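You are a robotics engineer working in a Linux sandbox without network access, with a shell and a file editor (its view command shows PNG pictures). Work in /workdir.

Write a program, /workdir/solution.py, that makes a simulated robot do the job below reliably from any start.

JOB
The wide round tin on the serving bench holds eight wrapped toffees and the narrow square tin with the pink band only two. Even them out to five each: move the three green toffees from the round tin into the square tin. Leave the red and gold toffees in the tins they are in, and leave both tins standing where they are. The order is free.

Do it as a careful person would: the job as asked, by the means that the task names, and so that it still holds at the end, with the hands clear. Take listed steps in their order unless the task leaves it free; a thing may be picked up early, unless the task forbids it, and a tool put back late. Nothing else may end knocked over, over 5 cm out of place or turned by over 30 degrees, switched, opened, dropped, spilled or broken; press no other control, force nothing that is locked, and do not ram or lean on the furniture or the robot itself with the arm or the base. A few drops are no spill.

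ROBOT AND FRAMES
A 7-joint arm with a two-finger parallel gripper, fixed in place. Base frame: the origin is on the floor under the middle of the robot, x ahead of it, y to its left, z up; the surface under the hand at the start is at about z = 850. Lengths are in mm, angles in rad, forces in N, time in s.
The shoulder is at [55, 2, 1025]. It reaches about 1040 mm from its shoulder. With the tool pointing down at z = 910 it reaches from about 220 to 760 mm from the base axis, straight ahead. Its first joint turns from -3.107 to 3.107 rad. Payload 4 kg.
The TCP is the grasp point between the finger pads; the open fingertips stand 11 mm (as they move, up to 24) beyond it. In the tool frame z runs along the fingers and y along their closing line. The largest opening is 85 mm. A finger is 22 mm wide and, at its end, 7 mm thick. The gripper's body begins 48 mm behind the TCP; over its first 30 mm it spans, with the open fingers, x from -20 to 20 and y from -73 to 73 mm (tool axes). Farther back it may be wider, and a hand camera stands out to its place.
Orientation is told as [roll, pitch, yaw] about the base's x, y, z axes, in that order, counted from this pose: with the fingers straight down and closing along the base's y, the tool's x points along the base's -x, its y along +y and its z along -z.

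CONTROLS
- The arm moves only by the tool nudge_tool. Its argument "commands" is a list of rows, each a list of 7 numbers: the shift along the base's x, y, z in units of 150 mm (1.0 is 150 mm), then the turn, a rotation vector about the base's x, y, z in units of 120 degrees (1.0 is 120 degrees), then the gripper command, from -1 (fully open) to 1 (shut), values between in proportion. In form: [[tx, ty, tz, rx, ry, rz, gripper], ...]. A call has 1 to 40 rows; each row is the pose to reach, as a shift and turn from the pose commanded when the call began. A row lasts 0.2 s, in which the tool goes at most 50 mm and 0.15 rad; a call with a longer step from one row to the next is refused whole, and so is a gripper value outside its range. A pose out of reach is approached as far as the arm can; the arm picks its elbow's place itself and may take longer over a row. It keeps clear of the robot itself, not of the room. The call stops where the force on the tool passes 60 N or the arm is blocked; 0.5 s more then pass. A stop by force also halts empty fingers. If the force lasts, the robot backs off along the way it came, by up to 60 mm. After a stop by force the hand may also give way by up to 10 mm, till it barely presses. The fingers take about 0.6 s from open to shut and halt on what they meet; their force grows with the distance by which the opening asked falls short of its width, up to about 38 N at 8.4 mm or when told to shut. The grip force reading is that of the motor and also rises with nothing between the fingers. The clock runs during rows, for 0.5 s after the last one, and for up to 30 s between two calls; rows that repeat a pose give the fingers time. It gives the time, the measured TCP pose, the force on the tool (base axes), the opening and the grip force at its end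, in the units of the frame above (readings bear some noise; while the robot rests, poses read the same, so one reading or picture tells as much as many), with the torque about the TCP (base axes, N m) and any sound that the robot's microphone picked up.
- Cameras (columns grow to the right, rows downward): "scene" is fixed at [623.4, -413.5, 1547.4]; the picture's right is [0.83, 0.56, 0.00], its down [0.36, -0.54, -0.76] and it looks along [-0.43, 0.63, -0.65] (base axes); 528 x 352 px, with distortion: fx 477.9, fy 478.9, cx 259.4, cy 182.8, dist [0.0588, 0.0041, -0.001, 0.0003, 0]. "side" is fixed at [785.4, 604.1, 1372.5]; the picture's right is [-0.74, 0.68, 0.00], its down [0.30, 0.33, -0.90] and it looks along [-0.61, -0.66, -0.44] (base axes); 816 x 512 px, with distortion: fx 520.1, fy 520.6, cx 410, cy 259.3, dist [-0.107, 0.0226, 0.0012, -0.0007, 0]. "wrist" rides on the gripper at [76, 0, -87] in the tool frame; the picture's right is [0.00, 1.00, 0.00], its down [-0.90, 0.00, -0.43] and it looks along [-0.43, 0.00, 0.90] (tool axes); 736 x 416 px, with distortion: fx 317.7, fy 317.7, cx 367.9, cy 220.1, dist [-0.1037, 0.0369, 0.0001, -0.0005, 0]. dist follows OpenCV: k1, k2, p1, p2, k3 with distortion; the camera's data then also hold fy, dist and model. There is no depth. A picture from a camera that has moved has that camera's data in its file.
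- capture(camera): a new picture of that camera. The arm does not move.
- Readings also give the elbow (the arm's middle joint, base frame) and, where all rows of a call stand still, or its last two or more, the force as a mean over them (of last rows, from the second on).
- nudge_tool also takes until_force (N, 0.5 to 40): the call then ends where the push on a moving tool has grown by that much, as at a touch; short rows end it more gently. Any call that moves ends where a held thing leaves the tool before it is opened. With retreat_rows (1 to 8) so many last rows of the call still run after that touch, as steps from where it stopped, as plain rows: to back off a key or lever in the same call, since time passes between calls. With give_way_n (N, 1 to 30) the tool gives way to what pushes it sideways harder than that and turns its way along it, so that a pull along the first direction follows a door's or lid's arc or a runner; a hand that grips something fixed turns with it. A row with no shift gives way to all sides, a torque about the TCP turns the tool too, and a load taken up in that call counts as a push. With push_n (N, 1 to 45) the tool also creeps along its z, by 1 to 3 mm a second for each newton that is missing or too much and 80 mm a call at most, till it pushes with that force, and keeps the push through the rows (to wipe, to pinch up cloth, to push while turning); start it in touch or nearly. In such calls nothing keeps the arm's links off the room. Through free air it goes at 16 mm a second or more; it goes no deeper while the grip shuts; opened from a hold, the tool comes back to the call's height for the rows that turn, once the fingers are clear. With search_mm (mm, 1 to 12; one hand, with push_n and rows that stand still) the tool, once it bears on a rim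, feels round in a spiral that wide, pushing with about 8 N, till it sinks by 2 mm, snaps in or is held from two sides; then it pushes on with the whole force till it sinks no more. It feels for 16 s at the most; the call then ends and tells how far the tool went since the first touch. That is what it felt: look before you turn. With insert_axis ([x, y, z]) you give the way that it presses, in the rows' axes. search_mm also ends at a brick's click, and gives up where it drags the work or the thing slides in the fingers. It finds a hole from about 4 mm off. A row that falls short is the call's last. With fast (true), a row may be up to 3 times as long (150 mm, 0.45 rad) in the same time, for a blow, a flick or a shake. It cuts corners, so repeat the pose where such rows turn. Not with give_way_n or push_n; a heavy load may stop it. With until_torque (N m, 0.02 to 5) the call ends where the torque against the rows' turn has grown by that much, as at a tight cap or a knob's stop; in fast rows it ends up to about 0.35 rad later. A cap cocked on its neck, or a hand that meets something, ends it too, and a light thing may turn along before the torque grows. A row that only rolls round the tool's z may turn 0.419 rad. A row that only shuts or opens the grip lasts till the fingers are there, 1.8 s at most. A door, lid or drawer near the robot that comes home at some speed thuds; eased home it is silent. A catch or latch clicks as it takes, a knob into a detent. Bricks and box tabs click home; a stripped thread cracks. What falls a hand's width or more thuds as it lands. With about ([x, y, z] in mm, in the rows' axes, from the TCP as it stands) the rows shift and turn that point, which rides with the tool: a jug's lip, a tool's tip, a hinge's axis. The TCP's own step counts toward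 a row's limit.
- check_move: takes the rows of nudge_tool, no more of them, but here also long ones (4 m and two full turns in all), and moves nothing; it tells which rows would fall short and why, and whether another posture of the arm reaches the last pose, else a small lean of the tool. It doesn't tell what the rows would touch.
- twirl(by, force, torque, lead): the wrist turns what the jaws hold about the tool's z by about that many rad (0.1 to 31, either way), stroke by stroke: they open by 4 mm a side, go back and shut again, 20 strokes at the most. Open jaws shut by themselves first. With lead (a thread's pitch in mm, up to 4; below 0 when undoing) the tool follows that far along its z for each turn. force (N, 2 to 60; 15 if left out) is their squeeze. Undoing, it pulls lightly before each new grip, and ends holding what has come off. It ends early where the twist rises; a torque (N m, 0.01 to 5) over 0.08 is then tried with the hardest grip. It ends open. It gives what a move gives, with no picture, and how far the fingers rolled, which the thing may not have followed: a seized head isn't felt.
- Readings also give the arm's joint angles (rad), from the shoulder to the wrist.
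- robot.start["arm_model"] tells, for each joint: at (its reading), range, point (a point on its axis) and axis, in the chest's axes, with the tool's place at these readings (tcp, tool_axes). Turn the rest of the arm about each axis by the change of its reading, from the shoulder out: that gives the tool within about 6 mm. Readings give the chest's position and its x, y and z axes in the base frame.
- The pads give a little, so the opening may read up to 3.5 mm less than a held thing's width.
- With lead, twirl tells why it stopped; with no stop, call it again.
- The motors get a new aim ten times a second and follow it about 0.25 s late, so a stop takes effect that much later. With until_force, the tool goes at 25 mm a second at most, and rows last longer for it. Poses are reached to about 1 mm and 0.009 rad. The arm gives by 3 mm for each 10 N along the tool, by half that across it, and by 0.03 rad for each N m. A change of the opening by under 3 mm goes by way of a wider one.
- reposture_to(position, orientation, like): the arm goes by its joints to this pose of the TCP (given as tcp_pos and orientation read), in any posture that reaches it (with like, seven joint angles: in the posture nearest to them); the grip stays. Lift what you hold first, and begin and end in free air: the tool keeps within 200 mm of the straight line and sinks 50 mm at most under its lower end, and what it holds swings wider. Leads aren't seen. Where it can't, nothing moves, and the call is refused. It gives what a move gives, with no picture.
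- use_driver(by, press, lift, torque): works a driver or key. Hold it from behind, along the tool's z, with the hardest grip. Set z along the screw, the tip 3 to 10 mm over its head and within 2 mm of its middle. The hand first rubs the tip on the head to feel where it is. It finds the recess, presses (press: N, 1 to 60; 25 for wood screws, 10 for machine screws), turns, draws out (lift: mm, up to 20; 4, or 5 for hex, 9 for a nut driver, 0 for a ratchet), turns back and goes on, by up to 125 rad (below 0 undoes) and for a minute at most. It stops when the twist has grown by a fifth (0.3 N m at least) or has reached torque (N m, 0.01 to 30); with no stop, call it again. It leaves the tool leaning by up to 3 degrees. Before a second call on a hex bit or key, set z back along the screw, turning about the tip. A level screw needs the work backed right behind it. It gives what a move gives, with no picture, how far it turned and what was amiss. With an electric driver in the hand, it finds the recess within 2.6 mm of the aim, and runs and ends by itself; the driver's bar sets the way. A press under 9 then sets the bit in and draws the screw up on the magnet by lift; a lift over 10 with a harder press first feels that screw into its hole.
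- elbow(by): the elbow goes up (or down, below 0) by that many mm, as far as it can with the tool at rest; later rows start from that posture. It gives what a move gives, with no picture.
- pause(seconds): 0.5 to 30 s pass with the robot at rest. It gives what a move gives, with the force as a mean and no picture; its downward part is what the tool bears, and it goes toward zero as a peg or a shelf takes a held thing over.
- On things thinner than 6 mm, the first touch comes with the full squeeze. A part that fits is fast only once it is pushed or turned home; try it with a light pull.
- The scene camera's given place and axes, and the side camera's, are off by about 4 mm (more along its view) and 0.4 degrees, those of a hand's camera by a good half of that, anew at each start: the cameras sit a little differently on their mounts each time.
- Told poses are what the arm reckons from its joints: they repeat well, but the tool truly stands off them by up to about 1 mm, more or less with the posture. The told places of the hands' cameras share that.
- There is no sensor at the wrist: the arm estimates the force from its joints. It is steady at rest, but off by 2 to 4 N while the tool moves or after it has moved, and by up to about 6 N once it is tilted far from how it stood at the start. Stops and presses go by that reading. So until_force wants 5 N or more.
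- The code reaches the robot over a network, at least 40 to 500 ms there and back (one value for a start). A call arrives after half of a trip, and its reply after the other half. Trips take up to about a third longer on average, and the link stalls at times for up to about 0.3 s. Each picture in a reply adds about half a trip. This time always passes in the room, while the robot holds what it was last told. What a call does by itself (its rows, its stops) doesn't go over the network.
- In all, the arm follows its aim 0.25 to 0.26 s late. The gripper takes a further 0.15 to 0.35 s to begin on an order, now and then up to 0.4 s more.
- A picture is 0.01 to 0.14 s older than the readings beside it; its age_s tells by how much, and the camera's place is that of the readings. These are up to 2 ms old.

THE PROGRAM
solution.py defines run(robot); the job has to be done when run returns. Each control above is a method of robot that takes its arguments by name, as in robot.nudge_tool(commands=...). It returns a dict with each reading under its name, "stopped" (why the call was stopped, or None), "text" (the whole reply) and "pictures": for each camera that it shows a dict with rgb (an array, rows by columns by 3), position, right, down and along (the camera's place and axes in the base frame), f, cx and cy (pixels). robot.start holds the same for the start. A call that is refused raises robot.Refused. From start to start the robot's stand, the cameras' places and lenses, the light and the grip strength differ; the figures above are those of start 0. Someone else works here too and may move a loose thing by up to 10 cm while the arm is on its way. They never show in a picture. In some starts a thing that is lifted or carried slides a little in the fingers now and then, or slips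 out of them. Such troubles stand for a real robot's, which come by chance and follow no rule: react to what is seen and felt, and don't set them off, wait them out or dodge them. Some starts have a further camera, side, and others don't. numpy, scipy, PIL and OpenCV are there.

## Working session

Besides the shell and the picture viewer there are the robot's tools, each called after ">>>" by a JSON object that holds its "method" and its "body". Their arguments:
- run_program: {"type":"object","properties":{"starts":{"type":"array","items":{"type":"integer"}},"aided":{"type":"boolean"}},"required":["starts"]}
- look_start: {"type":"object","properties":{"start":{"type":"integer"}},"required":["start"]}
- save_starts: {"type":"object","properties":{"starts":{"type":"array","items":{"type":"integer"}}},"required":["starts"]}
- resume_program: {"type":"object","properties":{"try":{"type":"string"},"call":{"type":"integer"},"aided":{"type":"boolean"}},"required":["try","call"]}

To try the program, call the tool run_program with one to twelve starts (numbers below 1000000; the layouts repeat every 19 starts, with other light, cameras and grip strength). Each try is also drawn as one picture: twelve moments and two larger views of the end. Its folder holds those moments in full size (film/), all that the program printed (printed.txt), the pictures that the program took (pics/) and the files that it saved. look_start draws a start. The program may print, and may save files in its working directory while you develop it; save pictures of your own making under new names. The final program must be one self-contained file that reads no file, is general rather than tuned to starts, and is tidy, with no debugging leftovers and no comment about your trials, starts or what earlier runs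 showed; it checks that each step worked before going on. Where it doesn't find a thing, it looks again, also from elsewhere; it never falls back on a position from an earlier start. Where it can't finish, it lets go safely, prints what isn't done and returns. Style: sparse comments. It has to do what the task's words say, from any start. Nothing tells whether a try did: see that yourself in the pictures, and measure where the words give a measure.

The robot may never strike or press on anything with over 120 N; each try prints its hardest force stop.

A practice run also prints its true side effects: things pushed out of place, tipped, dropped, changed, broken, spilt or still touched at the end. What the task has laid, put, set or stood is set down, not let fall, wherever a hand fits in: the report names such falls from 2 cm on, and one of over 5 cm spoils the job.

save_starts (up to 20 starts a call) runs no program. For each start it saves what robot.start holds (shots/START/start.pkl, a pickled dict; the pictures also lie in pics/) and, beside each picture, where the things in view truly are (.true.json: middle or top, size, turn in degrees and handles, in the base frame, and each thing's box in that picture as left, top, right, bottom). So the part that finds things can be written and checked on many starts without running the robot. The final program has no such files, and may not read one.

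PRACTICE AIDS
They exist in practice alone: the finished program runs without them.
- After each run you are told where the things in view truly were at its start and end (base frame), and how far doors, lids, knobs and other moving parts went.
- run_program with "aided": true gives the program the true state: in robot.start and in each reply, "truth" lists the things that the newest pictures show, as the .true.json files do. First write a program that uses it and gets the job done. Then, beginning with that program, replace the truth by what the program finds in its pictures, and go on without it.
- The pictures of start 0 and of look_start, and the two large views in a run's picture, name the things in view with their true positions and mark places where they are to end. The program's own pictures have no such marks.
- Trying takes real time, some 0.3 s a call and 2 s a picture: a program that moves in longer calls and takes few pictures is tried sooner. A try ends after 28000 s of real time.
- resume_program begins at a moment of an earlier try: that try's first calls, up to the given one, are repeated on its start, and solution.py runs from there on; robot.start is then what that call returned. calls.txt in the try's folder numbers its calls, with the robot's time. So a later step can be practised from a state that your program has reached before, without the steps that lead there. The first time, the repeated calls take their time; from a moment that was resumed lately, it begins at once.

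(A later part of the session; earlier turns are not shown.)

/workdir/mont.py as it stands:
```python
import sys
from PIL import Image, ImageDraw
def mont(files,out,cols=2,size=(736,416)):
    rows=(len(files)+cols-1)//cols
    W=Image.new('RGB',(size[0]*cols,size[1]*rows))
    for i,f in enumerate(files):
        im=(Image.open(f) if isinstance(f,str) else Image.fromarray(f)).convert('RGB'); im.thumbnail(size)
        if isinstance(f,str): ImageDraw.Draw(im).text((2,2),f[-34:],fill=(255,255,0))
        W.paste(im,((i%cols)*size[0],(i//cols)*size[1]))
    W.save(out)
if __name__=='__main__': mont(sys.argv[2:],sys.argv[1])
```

```bash
cd /workdir && ls && cat build.sh && wc -l src/*.py && cat src/a_geom.py src/b_view.py
```

```text
build.sh
dev.py
ed.py
exp_base.py
mont.py
pics
runs
shots
solution.py
src
st1.py
start0
t1.py
t2.py
t3.py
truth.py
cat src/[a-f]_*.py > solution.py
[ "$1" = dev ] && cat src/z_debug.py >> solution.py
python3 -c "import ast;ast.parse(open('solution.py').read())"
  113 src/a_geom.py
  134 src/b_view.py
   78 src/c_toffee.py
   94 src/d_plan.py
   65 src/e_arm.py
  276 src/f_job.py
   43 src/z_debug.py
  803 total
"""Move the three green toffees from the round tin into the square tin."""
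from dataclasses import dataclass, replace
from itertools import product

import cv2
import numpy as np
from scipy.optimize import least_squares
from scipy.spatial.transform import Rotation

# Lengths are in mm, angles in rad.
BENCH_Z = 850.0
TIN_FLOOR = 4.0
TOFFEE_LENGTH, TOFFEE_WIDTH, TOFFEE_HEIGHT = 30.0, 15.0, 12.0
GREENS = 3
MAX_OPENING = 85.0
CAMERA_IN_TOOL = np.array([76.0, 0.0, -87.0])
TOOL_DOWN = np.diag([-1.0, 1.0, -1.0])


def turn2d(angle):
    c, s = np.cos(angle), np.sin(angle)
    return np.array([[c, -s], [s, c]])


def wrap(angle, period=2 * np.pi):
    return (angle + period / 2) % period - period / 2


def at_height(xy, z):
    xy = np.asarray(xy, float)
    return np.concatenate([xy, np.full(xy.shape[:-1] + (1,), z)], axis=-1)


def tool_axes(yaw, pitch=0.0, roll=0.0):
    return Rotation.from_euler("ZYX", [yaw, pitch, roll]).as_matrix() @ TOOL_DOWN


def box_distance(points, centre, yaw, half, corner):
    """Signed distance in the plane to a box with rounded corners."""
    q = np.abs((points[..., :2] - centre) @ turn2d(yaw)) - (np.asarray(half) - corner)
    return np.linalg.norm(np.maximum(q, 0), axis=-1) + np.minimum(q.max(axis=-1), 0) - corner


@dataclass
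class Tin:
    """An open tin whose outline is a rounded square; corner == half makes it round."""
    name: str
    half: float
    corner: float
    height: float
    hues: tuple
    xy: np.ndarray = None
    yaw: float = 0.0
    base: float = BENCH_Z

    @property
    def top(self):
        return self.base + self.height

    @property
    def floor(self):
        return self.base + TIN_FLOOR

    @property
    def is_round(self):
        return self.corner == self.half

    def outline(self, step=2.0):
        """Points round the rim, from its middle, and their outward normals."""
        flat = self.half - self.corner
        along = np.arange(-flat, flat, step)
        arc = np.arange(0, np.pi / 2, step / self.corner)
        normals = np.r_[np.tile([1.0, 0.0], (len(along), 1)), np.c_[np.cos(arc), np.sin(arc)]]
        points = np.c_[np.full(len(normals), flat), np.r_[along, np.full(len(arc), flat)]]
        points = points + self.corner * normals
        turns = [turn2d(self.yaw + k * np.pi / 2).T for k in range(4)]
        return np.vstack([points @ t for t in turns]), np.vstack([normals @ t for t in turns])

    def outside(self, points):
        return box_distance(points, self.xy, self.yaw, self.half, self.corner)

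    def wall_distance(self, points):
        sideways = np.abs(self.outside(points) + 1.1) - 1.8
        above = points[..., 2] - self.top
        return np.where(above > 0, np.hypot(np.maximum(sideways, 0), above), sideways)


ROUND_TIN = Tin("round tin", 90.5, 90.5, 76.0, hues=(345, 372))
SQUARE_TIN = Tin("square tin", 36.4, 14.0, 113.0, hues=(305, 355))


def fingertip(opening):
    """How far the fingertips stand beyond the TCP; they swing on links."""
    return np.sqrt(57.5 ** 2 - (opening / 2 - 5.7) ** 2) - 33.2


def finger_spheres(opening):
    """The fingers and their links as rows of x, y, z, radius in the tool frame."""
    y, tip = opening / 2, fingertip(opening)
    elbow, knuckle = (y + 27, tip - 51), (62.0 + opening / 40, -67.0 - opening / 4)
    bars = [((y + 3.5, tip - 3.5), (y + 3.5, tip - 38), 11.0, 3.5),
            ((y + 8, tip - 24), (y + 10, tip - 44), 11.0, 5.0),
            ((y + 10, tip - 42), elbow, 13.5, 6.5),
            (elbow, knuckle, 13.5, 6.5),
            ((y + 7.5, tip - 44.5), (13.0, -70.0), 19.5, 6.0)]
    spheres = []
    for start, end, half_width, radius in bars:
        count = int(np.hypot(*np.subtract(end, start)) / radius) + 2
        for (by, bz), side, k in product(np.linspace(start, end, count), (-1, 1), (-1, 0, 1)):
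            spheres.append((k * (half_width - radius), side * by, bz, radius))
    return np.array(spheres)


class View:
    """A picture with its camera's geometry; `hidden` holds spheres that block the sight."""

    def __init__(self, picture, shift=0.0, hidden=()):
        self.rgb = np.asarray(picture["rgb"], np.float32)
        self.position = np.asarray(picture["position"], float) + shift
        self.axes = np.array([picture[k] for k in ("right", "down", "along")], float)
        self.focal = np.array([picture["f"], picture.get("fy", picture["f"])])
        self.centre = np.array([picture["cx"], picture["cy"]])
        self.dist = picture.get("dist", np.zeros(5))
        self.free = np.zeros(self.rgb.shape[:2], np.uint8)
        self.free[2:-2, 2:-2] = 1
        for *point, radius in hidden:
            depth = (point - self.position) @ self.axes[2]
            pixel = self.project(np.array(point))
            if pixel[0] > -1e3:
                size = int(self.focal[0] * (radius + 4) / depth)
                cv2.circle(self.free, (int(pixel[0]), int(pixel[1])), size, 0, -1)

    def project(self, points):
        p = (points - self.position) @ self.axes.T
        depth = np.maximum(p[..., 2], 1e-3)
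        x, y = p[..., 0] / depth, p[..., 1] / depth
        r2 = x * x + y * y
        k1, k2, p1, p2, k3 = self.dist
        gain = 1 + r2 * (k1 + r2 * (k2 + r2 * k3))
        bent = np.stack([x * gain + 2 * p1 * x * y + p2 * (r2 + 2 * x * x),
                         y * gain + 2 * p2 * x * y + p1 * (r2 + 2 * y * y)], axis=-1)
        in_front = (p[..., 2] > 1) & (r2 < 3)
        return np.where(in_front[..., None], bent * self.focal + self.centre, -1e4)

    def sample(self, points):
        """Colours at a 2-D array of points, and which of them are in sight."""
        pixels = self.project(points).astype(np.float32)
        colours = cv2.remap(self.rgb, pixels, None, cv2.INTER_LINEAR, borderMode=cv2.BORDER_REPLICATE)
        return colours, cv2.remap(self.free, pixels, None, cv2.INTER_NEAREST) > 0

    def cross(self, points, z):
        """Where the lines of sight to these points cross the height z."""
        rays = points - self.position
        return self.position + rays * ((z - self.position[2]) / rays[..., 2:])


def grid(centre, reach, step):
    ticks = np.arange(-reach, reach + step / 2, step)
    return np.stack(np.meshgrid(ticks, ticks), axis=-1) + centre


def correlate(image, kernel):
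    return cv2.filter2D(image.astype(np.float32), -1, kernel.astype(np.float32),
                        borderType=cv2.BORDER_CONSTANT)


def hue_mask(colours, low, high, saturation):
    hsv = cv2.cvtColor(colours / 255, cv2.COLOR_RGB2HSV)
    return ((hsv[..., 0] - low) % 360 < high - low) & (hsv[..., 1] > saturation) & (hsv[..., 2] > 0.1)


def warmth(colours):
    """High on the wood and on what mirrors it, low inside a tin."""
    return colours[..., 0] - 0.6 * colours[..., 2]


def rim_candidates(view, tin, centre, reach, count=1):
    """Places at which edges in the plane of the rim follow the tin's outline, with scores."""
    step = 1.5 if reach < 200 else 2.0
    cells = grid(centre, reach + 1.3 * tin.half, step)
    colours, seen = view.sample(at_height(cells, tin.top))
    seen = cv2.erode(seen.astype(np.uint8), np.ones((5, 5), np.uint8))
    gy, gx = np.gradient(cv2.GaussianBlur(warmth(colours), (0, 0), 1.0))
    weight = seen / np.sqrt(gx * gx + gy * gy + 16)
    gx, gy = gx * weight, gy * weight
    size = int(tin.half * 1.42 / step) + 1
    yaws = [0.0] if tin.is_round else np.radians(np.arange(-45, 45, 5))
    scores = []
    for yaw in yaws:
        points, normals = replace(tin, yaw=yaw).outline(step / 2)
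        cols, rows = (np.round(points / step).astype(int) + size).T
        kernel = np.zeros((2 * size + 1, 2 * size + 1, 3))
        np.add.at(kernel, (rows, cols), at_height(normals, 1.0) / len(normals))
        match = correlate(gx, kernel[..., 0]) + correlate(gy, kernel[..., 1])
        scores.append(match / np.maximum(correlate(seen, kernel[..., 2]), 0.6))
    best, best_yaw = np.max(scores, axis=0), np.argmax(scores, axis=0)
    best[np.linalg.norm(cells - centre, axis=-1) > reach] = -1
    found = []
    for _ in range(count):
        i = np.unravel_index(best.argmax(), best.shape)
        found.append((float(best[i]), replace(tin, xy=cells[i], yaw=yaws[best_yaw[i]])))
        best[np.linalg.norm(cells - cells[i], axis=-1) < 15] = -1
    return found


def label_share(view, tin):
    """The share of the tin's visible outer wall that has the colour of its label."""
    points, normals = tin.outline()
    facing = ((view.position[:2] - tin.xy - points) * normals).sum(1) > 20
    if not facing.any():
        return 0.0
    wall = np.array([at_height(tin.xy + points[facing], tin.base + k * tin.height)
                     for k in np.linspace(0.1, 0.75, 12)])
    colours, seen = view.sample(wall)
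    return float((hue_mask(colours, *tin.hues, 0.5 if tin.is_round else 0.2) & seen).mean())


def fit_rim(view, tin, free_height=False):
    """Refine a tin's place on its rim's edge; also gives the share of the rim that agrees."""
    agree = 0.0
    for span in (7.0, 3.5, 2.5):
        points, normals = tin.outline()
        offsets = np.arange(-span - 1, span + 1.1, 0.25)
        lines = tin.xy + points[:, None] + offsets[:, None] * normals[:, None]
        colours, seen = view.sample(at_height(lines, tin.top))
        level = cv2.GaussianBlur(warmth(colours), (0, 0), sigmaX=2, sigmaY=1)
        strength = np.gradient(level, 0.25, axis=1)[:, 4:-4]
        usable = seen.all(axis=1) & (strength.max(axis=1) > 2)
        if usable.mean() < 0.3:
            return 0.0, tin
        edge = lines[np.arange(len(lines)), strength.argmax(axis=1) + 4][usable]
        edge = at_height(edge, tin.top)

        def moved(p, start=tin):
            return replace(start, xy=start.xy + p[:2], yaw=start.yaw + p[2] / 50, base=start.base + p[3])

        def misfit(p, edge=edge):
            trial = moved(p)
            return np.r_[trial.outside(view.cross(edge, trial.top)),
                         0.05 * p[2], (0.02 if free_height else 1e3) * p[3]]

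        fit = least_squares(misfit, np.zeros(4), loss="soft_l1", f_scale=0.5)
        tin = moved(fit.x)
        agree = (np.abs(fit.fun[:-2]) < 1.5).sum() / max(seen.all(axis=1).sum(), 0.5 * len(points))
    return float(agree), tin
```

```bash
cd /workdir && cat src/c_toffee.py src/d_plan.py src/e_arm.py
```

```text
@dataclass
class Toffee:
    xy: np.ndarray
    yaw: float
    floor: float

    @property
    def middle(self):
        return at_height(self.xy, self.floor + TOFFEE_HEIGHT / 2)


def in_sight(eye, points, tins):
    """Whether no tin's wall stands between the eye and each point."""
    clear = np.ones(points.shape[:-1], bool)
    for tin in tins:
        inside = tin.outside(points) < 0
        rise = (tin.top - points[..., 2:]) / (eye[2] - points[..., 2:])
        for share in np.linspace(0.1, 1, 10):
            clear &= (tin.outside(points + (eye - points) * rise * share) < 0) == inside
    return clear


def greenness(colours):
    red, green, blue = np.moveaxis(cv2.GaussianBlur(colours, (0, 0), 0.8), -1, 0)
    return np.clip(((green - np.maximum(red, blue)) / (green + 15) - 0.07) / 0.12, 0, 1)


def toffee_distance(points, xy, yaw):
    """Signed distance in the plane to a toffee: its body and the two twists of its wrapper."""
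    return np.minimum(box_distance(points, xy, yaw, (9.5, TOFFEE_WIDTH / 2), 3.0),
                      box_distance(points, xy, yaw, (TOFFEE_LENGTH / 2 + 1, 4.0), 1.0))


class Patch:
    """A piece of the floor that toffees lie on, redrawn as seen from straight above."""

    def __init__(self, view, centre, reach, floor, tins, holder=None):
        self.step = max(0.6, reach / 250)
        self.floor = floor
        self.cells = grid(centre, reach, self.step)
        points = at_height(self.cells, floor + TOFFEE_HEIGHT / 2)
        self.colours, self.seen = view.sample(points)
        self.seen &= in_sight(view.position, points, tins)
        for tin in tins:
            self.seen &= tin.outside(points) < -1 if tin is holder else tin.outside(points) > 0
        self.green = greenness(self.colours) * self.seen

    def greens(self, least=0.5, crowded=False):
        """Green toffees, best match first; green round about counts against one unless crowded."""
        window = grid(np.zeros(2), round(22 / self.step) * self.step, self.step)
        yaws = np.radians(np.arange(0, 180, 4))
        kernels = []
        for yaw in yaws:
            distance = toffee_distance(window, 0.0, yaw)
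            body, ring = distance < 0, (distance > 1.5) & (distance < 5)
            kernels.append(body / body.sum() - (0.3 if crowded else 0.8) * ring / ring.sum())
        green, found = self.green.copy(), []
        while len(found) < 2 * GREENS:
            scores = np.array([correlate(green, kernel) for kernel in kernels])
            k, row, col = np.unravel_index(scores.argmax(), scores.shape)
            if scores[k, row, col] < least:
                break
            found.append(Toffee(self.cells[row, col], yaws[k], self.floor))
            found[-1].score = float(scores[k, row, col])
            green[toffee_distance(self.cells, found[-1].xy, yaws[k]) < 1.5] = 0
        return found

    def things(self):
        """Cells whose colour stands out from the floor's."""
        if not self.seen.any():
            return self.seen
        colours = cv2.GaussianBlur(self.colours, (0, 0), 1.0) + 8
        chroma = colours / colours.sum(axis=-1, keepdims=True)
        odd = np.linalg.norm(chroma - np.median(chroma[self.seen], axis=0), axis=-1) > 0.19
        odd = ((odd | (self.green > 0.5)) & self.seen).astype(np.uint8)
        return cv2.morphologyEx(odd, cv2.MORPH_OPEN, np.ones((4, 4), np.uint8)) > 0


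@dataclass
class Pose:
    position: np.ndarray
    yaw: float
    pitch: float = 0.0
    roll: float = 0.0

    @property
    def axes(self):
        return tool_axes(self.yaw, self.pitch, self.roll)

    def point(self, in_tool):
        return self.position + np.asarray(in_tool) @ self.axes.T

    def backed(self, distance):
        return replace(self, position=self.point([0, 0, -distance]))


PALM_SPHERES = np.array(
    [(0, y, -85, 22) for y in (-22, 0, 22)] + [(0, 0, z, 42) for z in (-125, -150, -175, -200)]
    + [(x, 0, z, 22) for x, z in ((82, -98), (-50, -82), (-50, -105))], float)


def clearance(pose, spheres, tins, backs=(0,)):
    """The least gap between the hand and the tins, at a pose and on the way to it."""
    centres = np.array([pose.backed(back).point(spheres[:, :3]) for back in backs])
    return min((tin.wall_distance(centres) - spheres[:, 3]).min() for tin in tins)


def grasp_styles():
    """Ways to take a toffee as (cost, turn, pitch, roll, slide, gap), the plainest first."""
    styles = []
    for across, skew, pitch, roll, slide, gap in product(
            (0, 1), (0, 0.2, -0.2, 0.45, -0.45), (0, 0.12, -0.12, 0.25, -0.25, 0.4, -0.4, 0.55, -0.55),
            (0, 0.07, -0.07, 0.14, -0.14), (0, 5, -5), (6.0, 4.0)):
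        cost = 3 * across + 4 * abs(skew) + 4 * abs(pitch) + 12 * abs(roll) + abs(slide) / 3 + (6 - gap) / 4
        styles.append((cost, across * np.pi / 2 + skew, pitch, roll, slide, gap))
    return sorted(styles)


def plan_grasp(toffee, clutter, tins, easy_yaw):
    """The plainest grasp that keeps clear of tins and neighbours, as (pose, opening), or None."""
    best, best_value = None, -np.inf
    for cost, turn, pitch, roll, slide, gap in grasp_styles():
        if -cost < best_value:
            break
        width = max(TOFFEE_LENGTH * abs(np.sin(turn)) + 8 * abs(np.cos(turn)),
                    18 * abs(np.sin(turn)) + TOFFEE_WIDTH * abs(np.cos(turn)))
        opening = width + 2 * gap
        hand = np.vstack([finger_spheres(opening), PALM_SPHERES])
        for flip in (0, np.pi):
            swing = wrap(toffee.yaw + turn + flip - easy_yaw)
            if abs(swing) > 2.3:
                continue
            pose = Pose(np.zeros(3), easy_yaw + swing, pitch, roll)
            lowest = 11 * abs(np.sin(pitch)) + (opening / 2 + 7) * abs(np.sin(roll))
            aim = at_height(toffee.xy + turn2d(pose.yaw)[:, 0] * slide, toffee.floor + lowest)
            pose.position = aim - pose.point([0, 0, fingertip(opening)])
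            room = clearance(pose, hand, tins, (0, 15, 30, 50, 75, 100))
            if room < 1:
                continue
            pads = [pose.point([0, side * (opening / 2 + 4), fingertip(opening)])[:2] for side in (-1, 1)]
            beside = min(box_distance(clutter, pad, pose.yaw, (11, 4), 1.0).min(initial=99) for pad in pads)
            hidden = not in_sight(pose.backed(40).point(CAMERA_IN_TOOL), toffee.middle, tins)
            value = -(cost + 0.3 * abs(swing) + 2 * max(0, 5 - room) + 2 * max(0, 2.5 - beside) + 3 * hidden)
            if value > best_value:
                best, best_value = (pose, opening), value
    return best


def deepest(tin, xy, yaw, opening):
    """The lowest pose over a place in the tin's mouth at which the fingers can still open."""
    hand = finger_spheres(opening)
    pose = Pose(at_height(xy, tin.top + fingertip(opening)), yaw)
    while pose.position[2] > tin.floor + 30 and clearance(pose.backed(-1), hand, [tin]) > 2.0:
        pose = pose.backed(-1)
    return pose


def plan_release(tin, patch, opening, easy_yaw):
    """Where to let go, so that the toffee comes down between the red and gold ones."""
    others = patch.cells[patch.things() & (patch.green < 0.2)]
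    options = []
    for quarter, aside in product(range(4), np.arange(-4, 4.1, 0.5)):
        swing = wrap(tin.yaw + quarter * np.pi / 2 - easy_yaw)
        if abs(swing) < 1.7:
            yaw = easy_yaw + swing
            xy = tin.xy + turn2d(yaw)[:, 1] * aside
            overlap = np.clip(1 - toffee_distance(others, xy, yaw) / 4, 0, 1).sum() * patch.step ** 2
            options.append((overlap + 2 * aside ** 2 + 5 * abs(swing), yaw, xy))
    _, yaw, xy = min(options, key=lambda option: option[0])
    return deepest(tin, xy, yaw, opening)


class Trouble(Exception):
    """A step failed in a way that trying again will not mend."""


class Arm:
    def __init__(self, robot):
        self.robot = robot
        self.reading = robot.start
        self.yaw = self.reading["orientation"][2]
        self.asked_opening = self.opening
        self.camera_error = np.zeros(3)

    @property
    def opening(self):
        return float(self.reading["opening"])

    @property
    def pose(self):
        roll, pitch, yaw = self.reading["orientation"]
        return Pose(np.array(self.reading["tcp_pos"], float), self.yaw + wrap(yaw - self.yaw), pitch, roll)

    def easy_yaw(self, xy):
        """The yaw at which the wrist would be in the middle of its range over this place."""
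        here = self.pose
        bearing = np.arctan2(xy[1], xy[0]) - np.arctan2(here.position[1], here.position[0])
        return here.yaw - self.reading["joint angles"][6] + wrap(bearing)

    def move(self, target, opening=None, step=40.0, rest=1, **options):
        """Go straight to a pose; true if nothing stopped the move and the tool got there."""
        if opening is not None:
            self.asked_opening = opening
        grip = float(np.clip(1 - 2 * self.asked_opening / MAX_OPENING, -1, 1))
        start = self.pose
        begin, end = (np.r_[p.position, p.yaw, p.pitch, p.roll] for p in (start, target))
        count = int(max(np.linalg.norm((end - begin)[:3]) / step, np.linalg.norm((end - begin)[3:]) / 0.13)) + 1
        path = [Pose(p[:3], *p[3:]) for p in np.linspace(begin, end, count + 1)[1:]]
        leg = 20 if abs(target.yaw - start.yaw) > 2.5 else 36
        for first in range(0, count, leg):
            poses = path[first:first + leg] + [target] * (rest if first + leg >= count else 0)
            rows = [[*((p.position - start.position) / 150).tolist(),
                     *(Rotation.from_matrix(p.axes @ start.axes.T).as_rotvec() / np.radians(120)).tolist(), grip]
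                    for p in poses]
            self.reading = self.robot.nudge_tool(commands=rows, **options)
            self.yaw = (start.yaw + poses[-1].yaw) / 2
            self.yaw = self.pose.yaw
            if self.reading["stopped"]:
                return False
            start = poses[-1]
        return np.linalg.norm(self.pose.position - target.position) < 4

    def set_opening(self, opening):
        self.move(self.pose, opening, rest=3)

    def view_of(self, picture, on_hand):
        if not on_hand:
            return View(picture)
        pose, fingers = self.pose, finger_spheres(self.opening)
        hidden = np.c_[pose.point(fingers[:, :3]), fingers[:, 3]]
        return View(picture, pose.axes @ self.camera_error, hidden)

    def look(self, camera="wrist"):
        picture = self.robot.capture(camera=camera)["pictures"][camera]
        return self.view_of(picture, camera == "wrist")
```

```bash
cd /workdir && cat src/f_job.py src/z_debug.py dev.py ed.py
```

```text
class Job:
    def __init__(self, robot):
        self.arm = Arm(robot)
        self.cameras = list(robot.start["pictures"])
        self.round, self.square = replace(ROUND_TIN), replace(SQUARE_TIN)
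        self.tins = [self.round, self.square]
        self.square_floor = None
        self.taken_from = None
        self.delivered = 0
        self.calibrated = False

    @property
    def holding(self):
        return self.arm.asked_opening == 0 and self.arm.opening > 3

    @property
    def travel_z(self):
        return self.square.top + 60

    def rise(self):
        """Back out along the fingers to the height at which the hand clears both tins."""
        for _ in range(3):
            pose = self.arm.pose
            missing = self.travel_z - pose.position[2]
            if missing < 5:
                return
            self.arm.move(pose.backed(missing / -pose.axes[2, 2]), step=25, rest=0)
        if self.arm.pose.position[2] < self.travel_z - 10:
            raise Trouble("the hand cannot be raised")

    def travel(self, pose, opening=None):
        self.rise()
        return any(self.arm.move(pose, opening) for _ in range(2))

    def look_down(self, xy, eye_z, ahead=0.0, yaw=None):
        """A picture from over a place, which lies `ahead` of the camera's plumb line."""
        if yaw is None:
            easy = self.arm.easy_yaw(xy)
            yaw = easy + wrap(np.pi - easy)
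        position = at_height(xy - turn2d(yaw)[:, 0] * ahead, eye_z) - tool_axes(yaw) @ CAMERA_IN_TOOL
        self.travel(Pose(position, yaw))
        return self.arm.look()

    def look_over(self, tin, yaw=None):
        if tin.is_round:
            return self.look_down(tin.xy, tin.top + 260, 40, yaw)
        return self.look_down(tin.xy, tin.top + 175, 12, yaw)

    def guess(self, tin, views):
        """Likely places of a tin, by outline and label colour, summed over the pictures."""
        votes = []
        for n, view in enumerate(views):
            for score, trial in rim_candidates(view, tin, np.array([450.0, 0.0]), 550, 6):
                votes.append((n, score - 0.5 + 3 * min(label_share(view, trial), 0.1), trial))

        def support(trial):
            return sum(max([score for m, score, other in votes
                            if m == n and np.linalg.norm(other.xy - trial.xy) < 20], default=0)
                       for n in range(len(views)))

        places = []
        for _, score, trial in sorted(votes, key=lambda vote: -support(vote[2]) - vote[1]):
            if support(trial) > 0.35 and all(np.linalg.norm(trial.xy - p.xy) > 30 for p in places):
                places.append(trial)
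        return places[:2]

    def measure(self, tin, view, reach):
        """Update a tin's place from a hand picture, if its rim shows within reach of the old one."""
        lifts = (0,) if self.calibrated else (-6, 0, 6)
        score, trial = max((rim_candidates(view, replace(tin, base=tin.base + lift), tin.xy, reach, 1)[0]
                            for lift in lifts), key=lambda candidate: candidate[0])
        agree, trial = fit_rim(view, trial, free_height=True)
        log("measure", tin.name, score, agree, trial.xy, trial.yaw, trial.base)
        if score < 0.5 or agree < 0.6 or abs(trial.base - tin.base) > 15:
            return None
        tin.xy, tin.yaw = trial.xy, trial.yaw
        return trial

    def settle_over(self, tin):
        """A picture from squarely over the tin, following it if it has been moved; else None."""
        for _ in range(3):
            expected = tin.xy
            view = self.look_over(tin)
            if not self.measure(tin, view, 130):
                return None
            if np.linalg.norm(tin.xy - expected) < 15:
                return view
        return None

    def survey(self, tin):
        """Find a tin, searching ever more widely, and give a picture from over it."""
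        view = self.settle_over(tin) if tin.xy is not None else None
        for bearing in (0.0, 0.5, -0.5):
            if view:
                break
            lookout = self.look_down(450 * turn2d(bearing)[:, 0], BENCH_Z + 480, 60)
            fixed = [self.arm.look(camera) for camera in self.cameras if camera != "wrist"]
            for place in self.guess(tin, [lookout] + fixed):
                tin.xy, tin.yaw = place.xy, place.yaw
                view = self.settle_over(tin)
                if view:
                    break
        if not view:
            raise Trouble(f"the {tin.name} was not found")
        return view

    def calibrate(self):
        """Measure the hand camera's offset: it turns with the hand, while the tin stays put."""
        for _ in range(3):
            self.survey(self.round)
            middle = self.arm.pose.yaw
            rows, seen, sinks = [], [], []
            for turn in (-1.3, 0.0, 1.3):
                view = self.look_over(self.round, middle + turn)
                rim = self.measure(self.round, view, 20)
                if rim:
                    rows.append(np.c_[np.eye(2), -self.arm.pose.axes[:2, :2]])
                    seen.append(rim.xy)
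                    sinks.append(rim.base - self.round.base)
            if len(seen) == 3:
                rows, seen = np.vstack(rows), np.hstack(seen)
                fit = np.linalg.lstsq(rows, seen, rcond=None)[0]
                log("calibrate", fit, np.abs(rows @ fit - seen).max())
                if np.abs(rows @ fit - seen).max() < 1.5 and np.linalg.norm(fit[2:]) < 12:
                    self.arm.camera_error += (*fit[2:], np.median(sinks))
                    self.calibrated = True
                    self.round.xy = fit[:2]
                    return

    def floor_of(self, tin, view):
        return Patch(view, tin.xy, tin.half * (1.0 if tin.is_round else 1.3), tin.floor, self.tins, tin)

    def patch_at(self, view, xy, reach):
        holder = self.round if self.round.outside(xy) < 0 else None
        return Patch(view, xy, reach, holder.floor if holder else self.round.base, self.tins, holder)

    def count_in_square(self):
        self.square_floor = self.floor_of(self.square, self.survey(self.square))
        found = self.square_floor.greens(0.3, crowded=True)
        log("square", [(t.xy, t.yaw, t.score) for t in found])
        return len(found)

    def spot(self, view, xy, reach):
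        """The green toffee nearest to a place, with the cells that other things cover; else None."""
        patch = self.patch_at(view, xy, reach + 40)
        near = [t for t in patch.greens(0.4) if np.linalg.norm(t.xy - xy) < reach]
        log("spot", [(t.xy, t.yaw, t.score) for t in near])
        if not near:
            return None
        toffee = min(near, key=lambda t: np.linalg.norm(t.xy - xy))
        others = patch.things() & (toffee_distance(patch.cells, toffee.xy, toffee.yaw) > 4)
        return toffee, patch.cells[others]

    def next_in_round(self):
        view = self.survey(self.round)
        found = self.floor_of(self.round, view).greens(0.4)
        log("round", [(t.xy, t.yaw, t.score) for t in found])
        return self.spot(view, found[0].xy, 10) if found else None

    def next_on_bench(self):
        """Search the bench between and round the tins, then check a find from close above."""
        middle = (self.round.xy + self.square.xy) / 2
        for shift in ((0, 0), (130, 0), (-100, 0), (0, -240), (0, 280), (130, -240), (130, 280)):
            view = self.look_down(middle + shift, self.round.base + 370, 50)
            for toffee in Patch(view, middle + shift, 280, self.round.base, self.tins).greens(0.4):
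                found = self.spot(self.look_down(toffee.xy, self.travel_z + 90), toffee.xy, 25)
                if found:
                    return found
        return None

    def pick(self, toffee, clutter):
        """Close in on a toffee, looking again at each stage; true if it is then held and lifted."""
        arm = self.arm
        grasp = plan_grasp(toffee, clutter, self.tins, arm.easy_yaw(toffee.xy))
        log("grasp", grasp)
        if grasp is None:
            return False
        pose, opening = grasp
        hover = pose.backed((self.travel_z - pose.position[2]) / -pose.axes[2, 2])
        if not self.travel(hover, opening):
            return False
        for stage in (pose.backed(40), None):
            view = arm.look()
            if in_sight(view.position, toffee.middle, self.tins):
                found = self.spot(view, toffee.xy, 6)
                if found is None or abs(wrap(found[0].yaw - toffee.yaw, np.pi)) > 0.45:
                    return False
                pose.position[:2] += found[0].xy - toffee.xy
                toffee = found[0]
            if stage and not arm.move(pose.backed(40), step=15):
                return False
        arm.move(pose.backed(14), step=10)
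        arm.move(pose.backed(-6), step=2.5, rest=0, until_force=5)
        short = (pose.position - arm.pose.position) @ pose.axes[:, 2]
        log("touch", short)
        if short > 5:
            return False
        self.taken_from = arm.pose.backed(1.5)
        arm.move(self.taken_from, rest=0)
        arm.set_opening(0)
        if not 8 < arm.opening < TOFFEE_LENGTH + 5:
            arm.set_opening(opening)
            return False
        self.rise()
        return self.holding

    def green_in_hand(self, view):
        across = grid(np.zeros(2), 8, 0.5) * (1.0, 0.6)
        colours, _ = view.sample(self.arm.pose.point(at_height(across, fingertip(self.arm.opening) - 6)))
        log("hand", greenness(colours).mean())
        return greenness(colours).mean() > 0.1

    def put_back(self):
        """Set the held toffee down where it was taken from."""
        arm, pose = self.arm, self.taken_from
        self.travel(pose.backed((self.travel_z - pose.position[2]) / -pose.axes[2, 2]))
        arm.move(pose.backed(-3), step=5, until_force=5)
        arm.set_opening(arm.opening + 7)
        self.rise()

    def deliver(self):
        """Let the held toffee go inside the square tin's mouth; true if that was done."""
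        arm, tin = self.arm, self.square
        confirmed = False
        for _ in range(4):
            opening = arm.opening + 6
            pose = plan_release(tin, self.square_floor, opening, arm.easy_yaw(tin.xy))
            log("release", pose)
            arrived = self.travel(replace(pose, position=at_height(pose.position[:2], self.travel_z)))
            if not self.holding:
                return False
            view = arm.look()
            if not self.green_in_hand(view):
                self.put_back()
                return False
            agree, rim = fit_rim(view, tin)
            log("hover", agree, rim.xy - tin.xy)
            if arrived and agree > (0.7 if confirmed else 0.85) and np.linalg.norm(rim.xy - tin.xy) < 3:
                arm.move(pose.backed(45), step=15, rest=0, until_force=8)
                arm.move(pose, step=5, until_force=6)
                if self.holding and arm.pose.position[2] < pose.position[2] + 10:
                    arm.set_opening(opening)
                    self.rise()
                    return True
            before = tin.xy
            self.count_in_square()
            confirmed = np.linalg.norm(tin.xy - before) < 2
            if not self.holding:
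                return False
        raise Trouble("the hand could not be brought into the square tin")

    def work(self):
        arm = self.arm
        views = [arm.view_of(picture, name == "wrist") for name, picture in arm.reading["pictures"].items()]
        for tin in self.tins:
            for place in self.guess(tin, views)[:1]:
                tin.xy, tin.yaw = place.xy, place.yaw
        self.calibrate()
        for _ in range(12):
            inside = self.count_in_square()
            found = self.next_in_round()
            if found is None and min(inside, self.delivered) < GREENS:
                found = self.next_on_bench()
            if found is None:
                break
            if self.pick(*found) and self.deliver():
                self.delivered += 1
        print("inside", inside, "delivered", self.delivered)


def run(robot):
    job = Job(robot)
    try:
        job.work()
    except (Trouble, robot.Refused) as trouble:
        print("Not done:", trouble)


import pickle as _pk, json
np.set_printoptions(precision=1, suppress=True, legacy='1.25')
def _fmt(a):
    if isinstance(a,(float,np.floating)): return '%.2f'%a
    if isinstance(a,(list,tuple)): return '('+' '.join(_fmt(x) for x in a)+')'
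    if isinstance(a,Pose): return 'Pose'+_fmt([a.position,a.yaw,a.pitch,a.roll])
    return str(a)
_lf=[]
def log(*a): _lf.append(' '.join(_fmt(x) for x in a))
class _Spy:
    def __init__(s,r): s.r=r; s.start=r.start; s.Refused=r.Refused; s.last=r.start; s.rec=[]; s.truth={}; s.n=0; s.note(r.start)
    def note(s,out):
        T=out.get('truth') or []
        sq=[t for t in T if t['name']=='empty tea tin']
        if sq and s.n and np.linalg.norm(np.array(s.last['tcp_pos'][:2])-sq[0]['centre'][:2])<90 and 1040<s.last['tcp_pos'][2]<1070:
            c=np.array(sq[0]['centre'])-[0,0,52]
            log('   INSQ',json.dumps([[*(t['centre']-c).tolist(),t['yaw']-sq[0]['yaw'],t['tilt']] for t in T if 'wrapped' in t['name'] and np.abs(t['centre']-c)[:2].max()<45]))
        for t in T:
            if 'tin' in t['name']:
                k=(t['centre'],t['yaw'])
                if s.truth.get(t['name'])!=k: log('   TRUTH',t['name'],k)
                s.truth[t['name']]=k
    def nudge_tool(s,**k):
        o=s.last=s.r.nudge_tool(**k); s.n+=1
        log('   #%d mv'%s.n,o['time'],o['tcp_pos'],o['orientation'],'op',o['opening'],'q7',o['joint angles'][6],(o['stopped'] or '')[:90],[l for l in o['text'].split('\n') if 'sound' in l or 'hear' in l] or '')
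        return o
    def capture(s,**k):
        o=s.r.capture(**k); s.note(o); s.n+=1
        log('   #%d pic'%s.n,k['camera'],len(s.rec))
        s.rec.append(dict(cam=k['camera'],pic=o['pictures'][k['camera']],reading={a:s.last[a] for a in('tcp_pos','orientation','opening','joint angles','time')},truth=o.get('truth'),err=s.job.arm.camera_error.copy(),tins=[(None if t.xy is None else t.xy.copy(),t.yaw) for t in s.job.tins]))
        return o
_run=run; _init=Job.__init__
def _i(self,robot): _init(self,robot); robot.job=self
Job.__init__=_i
def run(robot):
    spy=_Spy(robot)
    try:
        _run(spy)
        if 'truth' in robot.start:
            j=spy.job; j.travel(Pose(np.array([330.,-330,1100]),j.arm.pose.yaw,-0.0)); j.arm.move(Pose(np.array([200.,-330,1100]),j.arm.pose.yaw)); robot.capture(camera='wrist')
    finally: _pk.dump(spy.rec,open('rec.pkl','wb')); open('log.txt','w').write('\n'.join(_lf)+'\n')
import pickle,glob,json,time
exec(''.join(open(f).read() for f in sorted(glob.glob('src/[a-f]_*.py'))))
np.set_printoptions(precision=1, suppress=True, legacy='1.25')
def _fmt(a):
    if isinstance(a,(float,np.floating)): return '%.2f'%a
    if isinstance(a,(list,tuple)): return '('+' '.join(_fmt(x) for x in a)+')'
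    if isinstance(a,Pose): return 'Pose'+_fmt([a.position,a.yaw,a.pitch,a.roll])
    return str(a)
def pr(*a): print(' '.join(_fmt(x) for x in a))
def log(*a): pass
def rec(run): return pickle.load(open(f'runs/{run}/rec.pkl','rb'))
def armof(r,err=None):
    class R: start=r['reading']
    a=Arm(R); a.camera_error=r['err'] if err is None else err; return a
def view(r,err=None): return armof(r,err).view_of(r['pic'],r['cam']=='wrist')
def tins(r): return [replace(t,xy=a[0],yaw=a[1]) for t,a in zip((ROUND_TIN,SQUARE_TIN),r['tins'])]
from mont import mont
def sub(f,a,b):
    s=open(f).read(); assert s.count(a)==1,(f,a,s.count(a)); open(f,'w').write(s.replace(a,b))
def between(f,a,b,new):
    s=open(f).read(); i=s.index(a); j=s.index(b,i) if b else len(s); open(f,'w').write(s[:i]+new+s[j:])
```

```bash
cd /workdir && for i in 4 5 6 7 8 9 10 11 12 13 14 15; do echo "== $i"; grep INSQ runs/010_start$i/log.txt | tail -1; grep -E "^(round|square|spot|hand|hover|touch)" runs/010_start$i/log.txt | awk '{printf "%s | ", $0}' | sed -E 's/\[[^]]*\]//g' | cut -c1-900; echo; done
```

```text
== 4
   INSQ [[-1.0, -2.0, 18.0, 9.0, 0], [-23.0, -10.0, 6.0, 85.0, 0], [2.0, 1.0, 6.0, 8.0, 0], [0.0, 17.0, 6.0, 2.0, 0], [3.0, -16.0, 6.0, 1.0, 0]]
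square () | round (( 0.00 0.77) ( 0.00 0.71) ( 0.00 0.63)) | spot (( 0.00 0.77)) | spot (( 0.00 0.78)) | spot (( 0.00 0.76)) | touch 0.03 | hand 0.92 | hover 0.94  | square (( 0.14 0.75)) | round (( 0.00 0.72) ( 0.00 0.62)) | spot (( 0.00 0.72)) | spot (( 0.00 0.63)) | spot (( 0.00 0.59)) | touch 0.26 | hand 0.97 | hover 0.94  | square (( 1.47 0.77) ( 0.14 0.75)) | round (( 0.00 0.63)) | spot (( 0.00 0.63)) | spot (( 0.00 0.68)) | spot (( 0.00 0.58)) | touch 0.53 | hand 0.97 | hover 0.94  | square (( 0.21 0.93) ( 1.47 0.75)) | round () | 

== 5
   INSQ [[-14.0, 0.0, 21.0, 57.0, 35], [-11.0, 8.0, 7.0, 178.0, 90], [0.0, -11.0, 7.0, -7.0, 90], [0.0, -25.0, 6.0, -2.0, 0], [0.0, 24.0, 6.0, -4.0, 0]]
square () | round (( 0.00 0.79) ( 0.00 0.73) ( 0.00 0.60)) | spot (( 0.00 0.79)) | spot (( 0.00 0.78)) | spot (( 0.00 0.67)) | touch -0.30 | hand 0.94 | hover 0.94  | square (( 3.00 0.60)) | round (( 0.00 0.72) ( 0.00 0.61)) | spot (( 0.00 0.71)) | spot (( 0.00 0.65)) | spot (( 0.00 0.54)) | touch -0.52 | hand 0.92 | hover 0.95  | square (( 2.16 0.68)) | round (( 0.00 0.62)) | spot (( 0.00 0.62)) | spot (( 0.00 0.67)) | spot (( 0.00 0.53)) | touch 0.03 | hand 0.94 | hover 0.95  | square (( 1.05 0.91) ( 0.00 0.55)) | round () | 

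== 6
   INSQ [[-23.0, 17.0, 13.0, 68.0, 111], [-17.0, 2.0, 6.0, -162.0, 0], [13.0, -3.0, 6.0, -126.0, 180], [1.0, -25.0, 6.0, -7.0, 0], [3.0, 23.0, 6.0, 3.0, 0]]
square () | round (( 0.00 0.76) ( 0.00 0.72) ( 0.00 0.53)) | spot (( 0.00 0.76)) | spot (( 0.00 0.76)) | spot (( 0.00 0.75)) | touch -0.63 | hand 0.96 | hover 0.96  | square (( 0.14 0.69)) | round (( 0.00 0.73) ( 0.00 0.54)) | spot (( 0.00 0.72)) | spot (( 0.00 0.84)) | spot (( 0.00 0.88)) | touch -0.40 | hand 0.97 | hover 0.92  | square (( 0.28 0.76) ( 0.14 0.70)) | round (( 0.00 0.53)) | spot (( 0.00 0.53)) | spot (( 0.00 0.80)) | spot (( 0.00 0.73)) | touch -0.27 | hand 0.96 | hover 0.94  | square (( 1.47 0.84) ( 0.84 0.64) ( 0.77 0.39)) | round () | 

== 7
   INSQ [[14.0, -8.0, 14.0, -29.0, 92], [-5.0, 11.0, 21.0, -104.0, 90], [-7.0, -2.0, 6.0, 7.0, 0], [0.0, 26.0, 6.0, 3.0, 0], [1.0, -25.0, 6.0, 5.0, 0]]
square () | round (( 0.00 0.78) ( 0.00 0.71) ( 0.00 0.59)) | spot (( 0.00 0.77)) | spot (( 0.00 0.79)) | spot (( 0.00 0.83)) | touch -0.21 | hand 0.88 | hover 0.96  | square (( 0.14 0.71)) | round (( 0.00 0.72) ( 0.00 0.59)) | spot (( 0.00 0.72)) | spot (( 0.00 0.67)) | spot (( 0.00 0.63)) | touch -0.46 | hand 0.93 | hover 0.95  | square (( 1.54 0.86)) | round (( 0.00 0.58)) | spot (( 0.00 0.59)) | spot (( 0.00 0.72)) | spot (( 0.00 0.65)) | touch 0.13 | hand 0.93 | hover 0.95  | square (( 1.40 0.86) ( 2.79 0.65)) | round () | 

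== 8
   INSQ [[0.0, 2.0, 19.0, -1.0, 13], [6.0, 9.0, 6.0, -3.0, 0], [2.0, -12.0, 7.0, -3.0, 90], [0.0, -26.0, 6.0, 0.0, 0], [1.0, 26.0, 6.0, 1.0, 0]]
square () | round (( 0.00 0.77) ( 0.00 0.73) ( 0.00 0.63)) | spot (( 0.00 0.77)) | square () | round (( 0.00 0.79) ( 0.00 0.71) ( 0.00 0.64)) | spot (( 0.00 0.79)) | spot (( 0.00 0.78)) | spot (( 0.00 0.82)) | touch -0.10 | hand 0.99 | hover 0.95  | square (( 0.00 0.59)) | round (( 0.00 0.73) ( 0.00 0.63)) | spot (( 0.00 0.73)) | spot (( 0.00 0.67)) | spot (( 0.00 0.68)) | touch -0.05 | hand 1.00 | hover 0.91  | square (( 0.14 0.71) ( 0.00 0.63)) | round (( 0.00 0.62)) | spot (( 0.00 0.63)) | spot (( 0.00 0.71)) | spot (( 0.00 0.66)) | touch 0.13 | hand 1.00 | hover 0.95  | square (( 0.35 0.88) ( 0.00 0.76)) | round () | 

== 9
   INSQ [[2.0, -11.0, 19.0, 3.0, 90], [-1.0, 10.0, 18.0, 3.0, 0], [0.0, -2.0, 6.0, 0.0, 0], [0.0, -17.0, 6.0, 0.0, 0], [0.0, 18.0, 6.0, 1.0, 0]]
square () | round (( 0.00 0.82) ( 0.00 0.74) ( 0.00 0.66)) | spot (( 0.00 0.82)) | spot (( 0.00 0.80)) | spot (( 0.00 0.72)) | touch 0.59 | hand 0.95 | hover 0.93  | square (( 0.00 0.77)) | round (( 0.00 0.74) ( 0.00 0.66)) | spot (( 0.00 0.74)) | spot (( 0.00 0.64)) | spot (( 0.00 0.58)) | touch 0.77 | hand 0.99 | hover 0.95  | square (( 2.65 0.86) ( 2.58 0.32)) | round (( 0.00 0.68)) | spot (( 0.00 0.68)) | spot (( 0.00 0.67)) | spot (( 0.00 0.59)) | touch 0.93 | hand 1.00 | hover 0.96  | square (( 0.00 0.87) ( 2.79 0.85)) | round () | 

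== 10
   INSQ [[-2.0, 0.0, 33.0, 4.0, 0], [-1.0, 2.0, 21.0, 2.0, 0], [-2.0, -2.0, 7.0, 15.0, 90], [-1.0, -19.0, 6.0, -6.0, 0], [-1.0, 24.0, 6.0, 16.0, 0]]
square () | round (( 0.00 0.80) ( 0.00 0.74) ( 0.00 0.65)) | spot (( 0.00 0.80)) | spot (( 0.00 0.80)) | spot (( 0.00 0.81)) | touch -0.35 | hand 0.97 | hover 0.91  | square (( 0.14 0.61)) | round (( 0.00 0.74) ( 0.00 0.65)) | spot (( 0.00 0.74)) | spot (( 0.00 0.68)) | spot (( 0.00 0.64)) | touch -0.45 | hand 1.00 | hover 0.96  | square (( 0.14 0.94)) | round (( 0.00 0.65)) | spot (( 0.00 0.65)) | spot (( 0.00 0.71)) | spot (( 0.00 0.60)) | touch -0.17 | hand 0.98 | hover 0.96  | square (( 0.07 0.97)) | round () | 

== 11
   INSQ [[24.0, -1.0, 6.0, -90.0, 180], [-24.0, -10.0, 6.0, 97.0, 0], [-1.0, 5.0, 7.0, -11.0, 90], [0.0, 21.0, 6.0, 0.0, 0], [2.0, -20.0, 6.0, -3.0, 0]]
square () | round (( 0.00 0.83) ( 0.00 0.77) ( 0.00 0.68)) | spot (( 0.00 0.83)) | spot (( 0.00 0.82)) | spot (( 0.00 0.78)) | touch -0.95 | hand 1.00 | hover 0.95  | square (( 0.00 0.64)) | round (( 0.00 0.77) ( 0.00 0.67)) | spot (( 0.00 0.77)) | spot (( 0.00 0.69)) | spot (( 0.00 0.60)) | touch -1.12 | hand 1.00 | hover 0.95  | square (( 1.68 0.85) ( 3.00 0.65)) | round (( 0.00 0.68)) | spot (( 0.00 0.68)) | spot (( 0.00 0.73)) | spot (( 0.00 0.58)) | touch -1.07 | hand 0.99 | hover 0.95  | square (( 1.68 0.84) ( 3.00 0.64) ( 1.68 0.65)) | round () | 

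== 12
   INSQ [[22.0, -16.0, 11.0, 77.0, 147], [-17.0, -10.0, 12.0, -6.0, 38], [1.0, 0.0, 6.0, -31.0, 0], [-2.0, -26.0, 6.0, 4.0, 0], [1.0, 21.0, 6.0, -6.0, 0]]
square () | round (( 0.00 0.80) ( 0.00 0.75) ( 0.00 0.72)) | spot (( 0.00 0.80)) | spot (( 0.00 0.80)) | spot (( 0.00 0.83)) | touch -0.42 | hand 0.98 | hover 0.91  | square (( 2.65 0.78)) | round (( 0.00 0.75) ( 0.00 0.72)) | spot (( 0.00 0.75)) | spot (( 0.00 0.74)) | spot (( 0.00 0.62)) | touch -0.27 | hand 0.97 | hover 0.96  | square (( 2.65 0.77) ( 1.40 0.75)) | round (( 0.00 0.72)) | spot (( 0.00 0.72)) | spot (( 0.00 0.66)) | spot (( 0.00 0.63)) | touch -0.34 | hand 1.00 | hover 0.96  | square (( 3.00 0.78) ( 2.65 0.78) ( 1.40 0.72)) | round () | 

== 13
   INSQ [[-1.0, -1.0, 30.0, 0.0, 0], [-4.0, -4.0, 18.0, -21.0, 0], [1.0, 0.0, 6.0, -1.0, 0], [0.0, -17.0, 6.0, 0.0, 0], [0.0, 16.0, 6.0, 1.0, 0]]
square () | round (( 0.00 0.82) ( 0.00 0.75) ( 0.00 0.63)) | spot (( 0.00 0.82)) | spot (( 0.00 0.81)) | spot (( 0.00 0.79)) | touch -0.57 | hand 0.97 | hover 0.94  | square (( 0.00 0.81)) | round (( 0.00 0.76) ( 0.00 0.63)) | spot (( 0.00 0.76)) | spot (( 0.00 0.68)) | spot (( 0.00 0.64)) | touch -0.76 | hand 0.97 | hover 0.95  | square (( 0.14 0.94)) | round (( 0.00 0.64)) | spot (( 0.00 0.64)) | spot (( 0.00 0.73)) | spot (( 0.00 0.63)) | touch -0.37 | hand 1.00 | hover 0.95  | square (( 0.00 0.97)) | round () | 

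== 14
   INSQ [[24.0, 11.0, 6.0, -75.0, 180], [1.0, -1.0, 18.0, -1.0, 0], [-2.0, 1.0, 6.0, -1.0, 0], [-2.0, 16.0, 6.0, -1.0, 0], [0.0, -16.0, 6.0, -1.0, 0]]
square () | round (( 0.00 0.77) ( 0.00 0.70) ( 0.00 0.59)) | spot (( 0.00 0.77)) | spot (( 0.00 0.75)) | spot (( 0.00 0.73)) | touch -0.15 | hand 0.88 | hover 0.94  | square (( 0.00 0.75)) | round (( 0.00 0.69) ( 0.00 0.59)) | spot (( 0.00 0.70)) | spot (( 0.00 0.61)) | spot (( 0.00 0.56)) | touch -0.16 | hand 0.92 | hover 0.90  | square (( 0.00 0.93)) | round (( 0.00 0.59)) | spot (( 0.00 0.59)) | spot (( 0.00 0.64)) | spot (( 0.00 0.57)) | touch -0.27 | hand 0.93 | hover 0.94  | square (( 0.00 0.95) ( 1.82 0.69)) | round () | 

== 15
   INSQ [[7.0, -2.0, 6.0, -137.0, 180], [9.0, 1.0, 18.0, 9.0, 0], [-18.0, 4.0, 7.0, -24.0, 90], [-3.0, -24.0, 6.0, 7.0, 0], [6.0, 19.0, 6.0, 7.0, 0]]
square () | round (( 0.00 0.76) ( 0.00 0.70) ( 0.00 0.67)) | spot (( 0.00 0.76)) | spot (( 0.00 0.73)) | spot (( 0.00 0.72)) | touch -0.43 | hand 0.98 | hover 0.93  | square (( 2.65 0.63)) | round (( 0.00 0.70) ( 0.00 0.67)) | spot (( 0.00 0.70)) | spot (( 0.00 0.65)) | spot (( 0.00 0.56)) | touch -0.17 | hand 0.99 | hover 0.95  | square (( 0.77 0.76) ( 2.65 0.65)) | round (( 0.00 0.68)) | spot (( 0.00 0.68)) | spot (( 0.00 0.60)) | spot (( 0.00 0.57)) | touch -0.49 | hand 0.99 | hover 0.95  | square (( 0.14 0.83) ( 2.65 0.58)) | round () | 
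```

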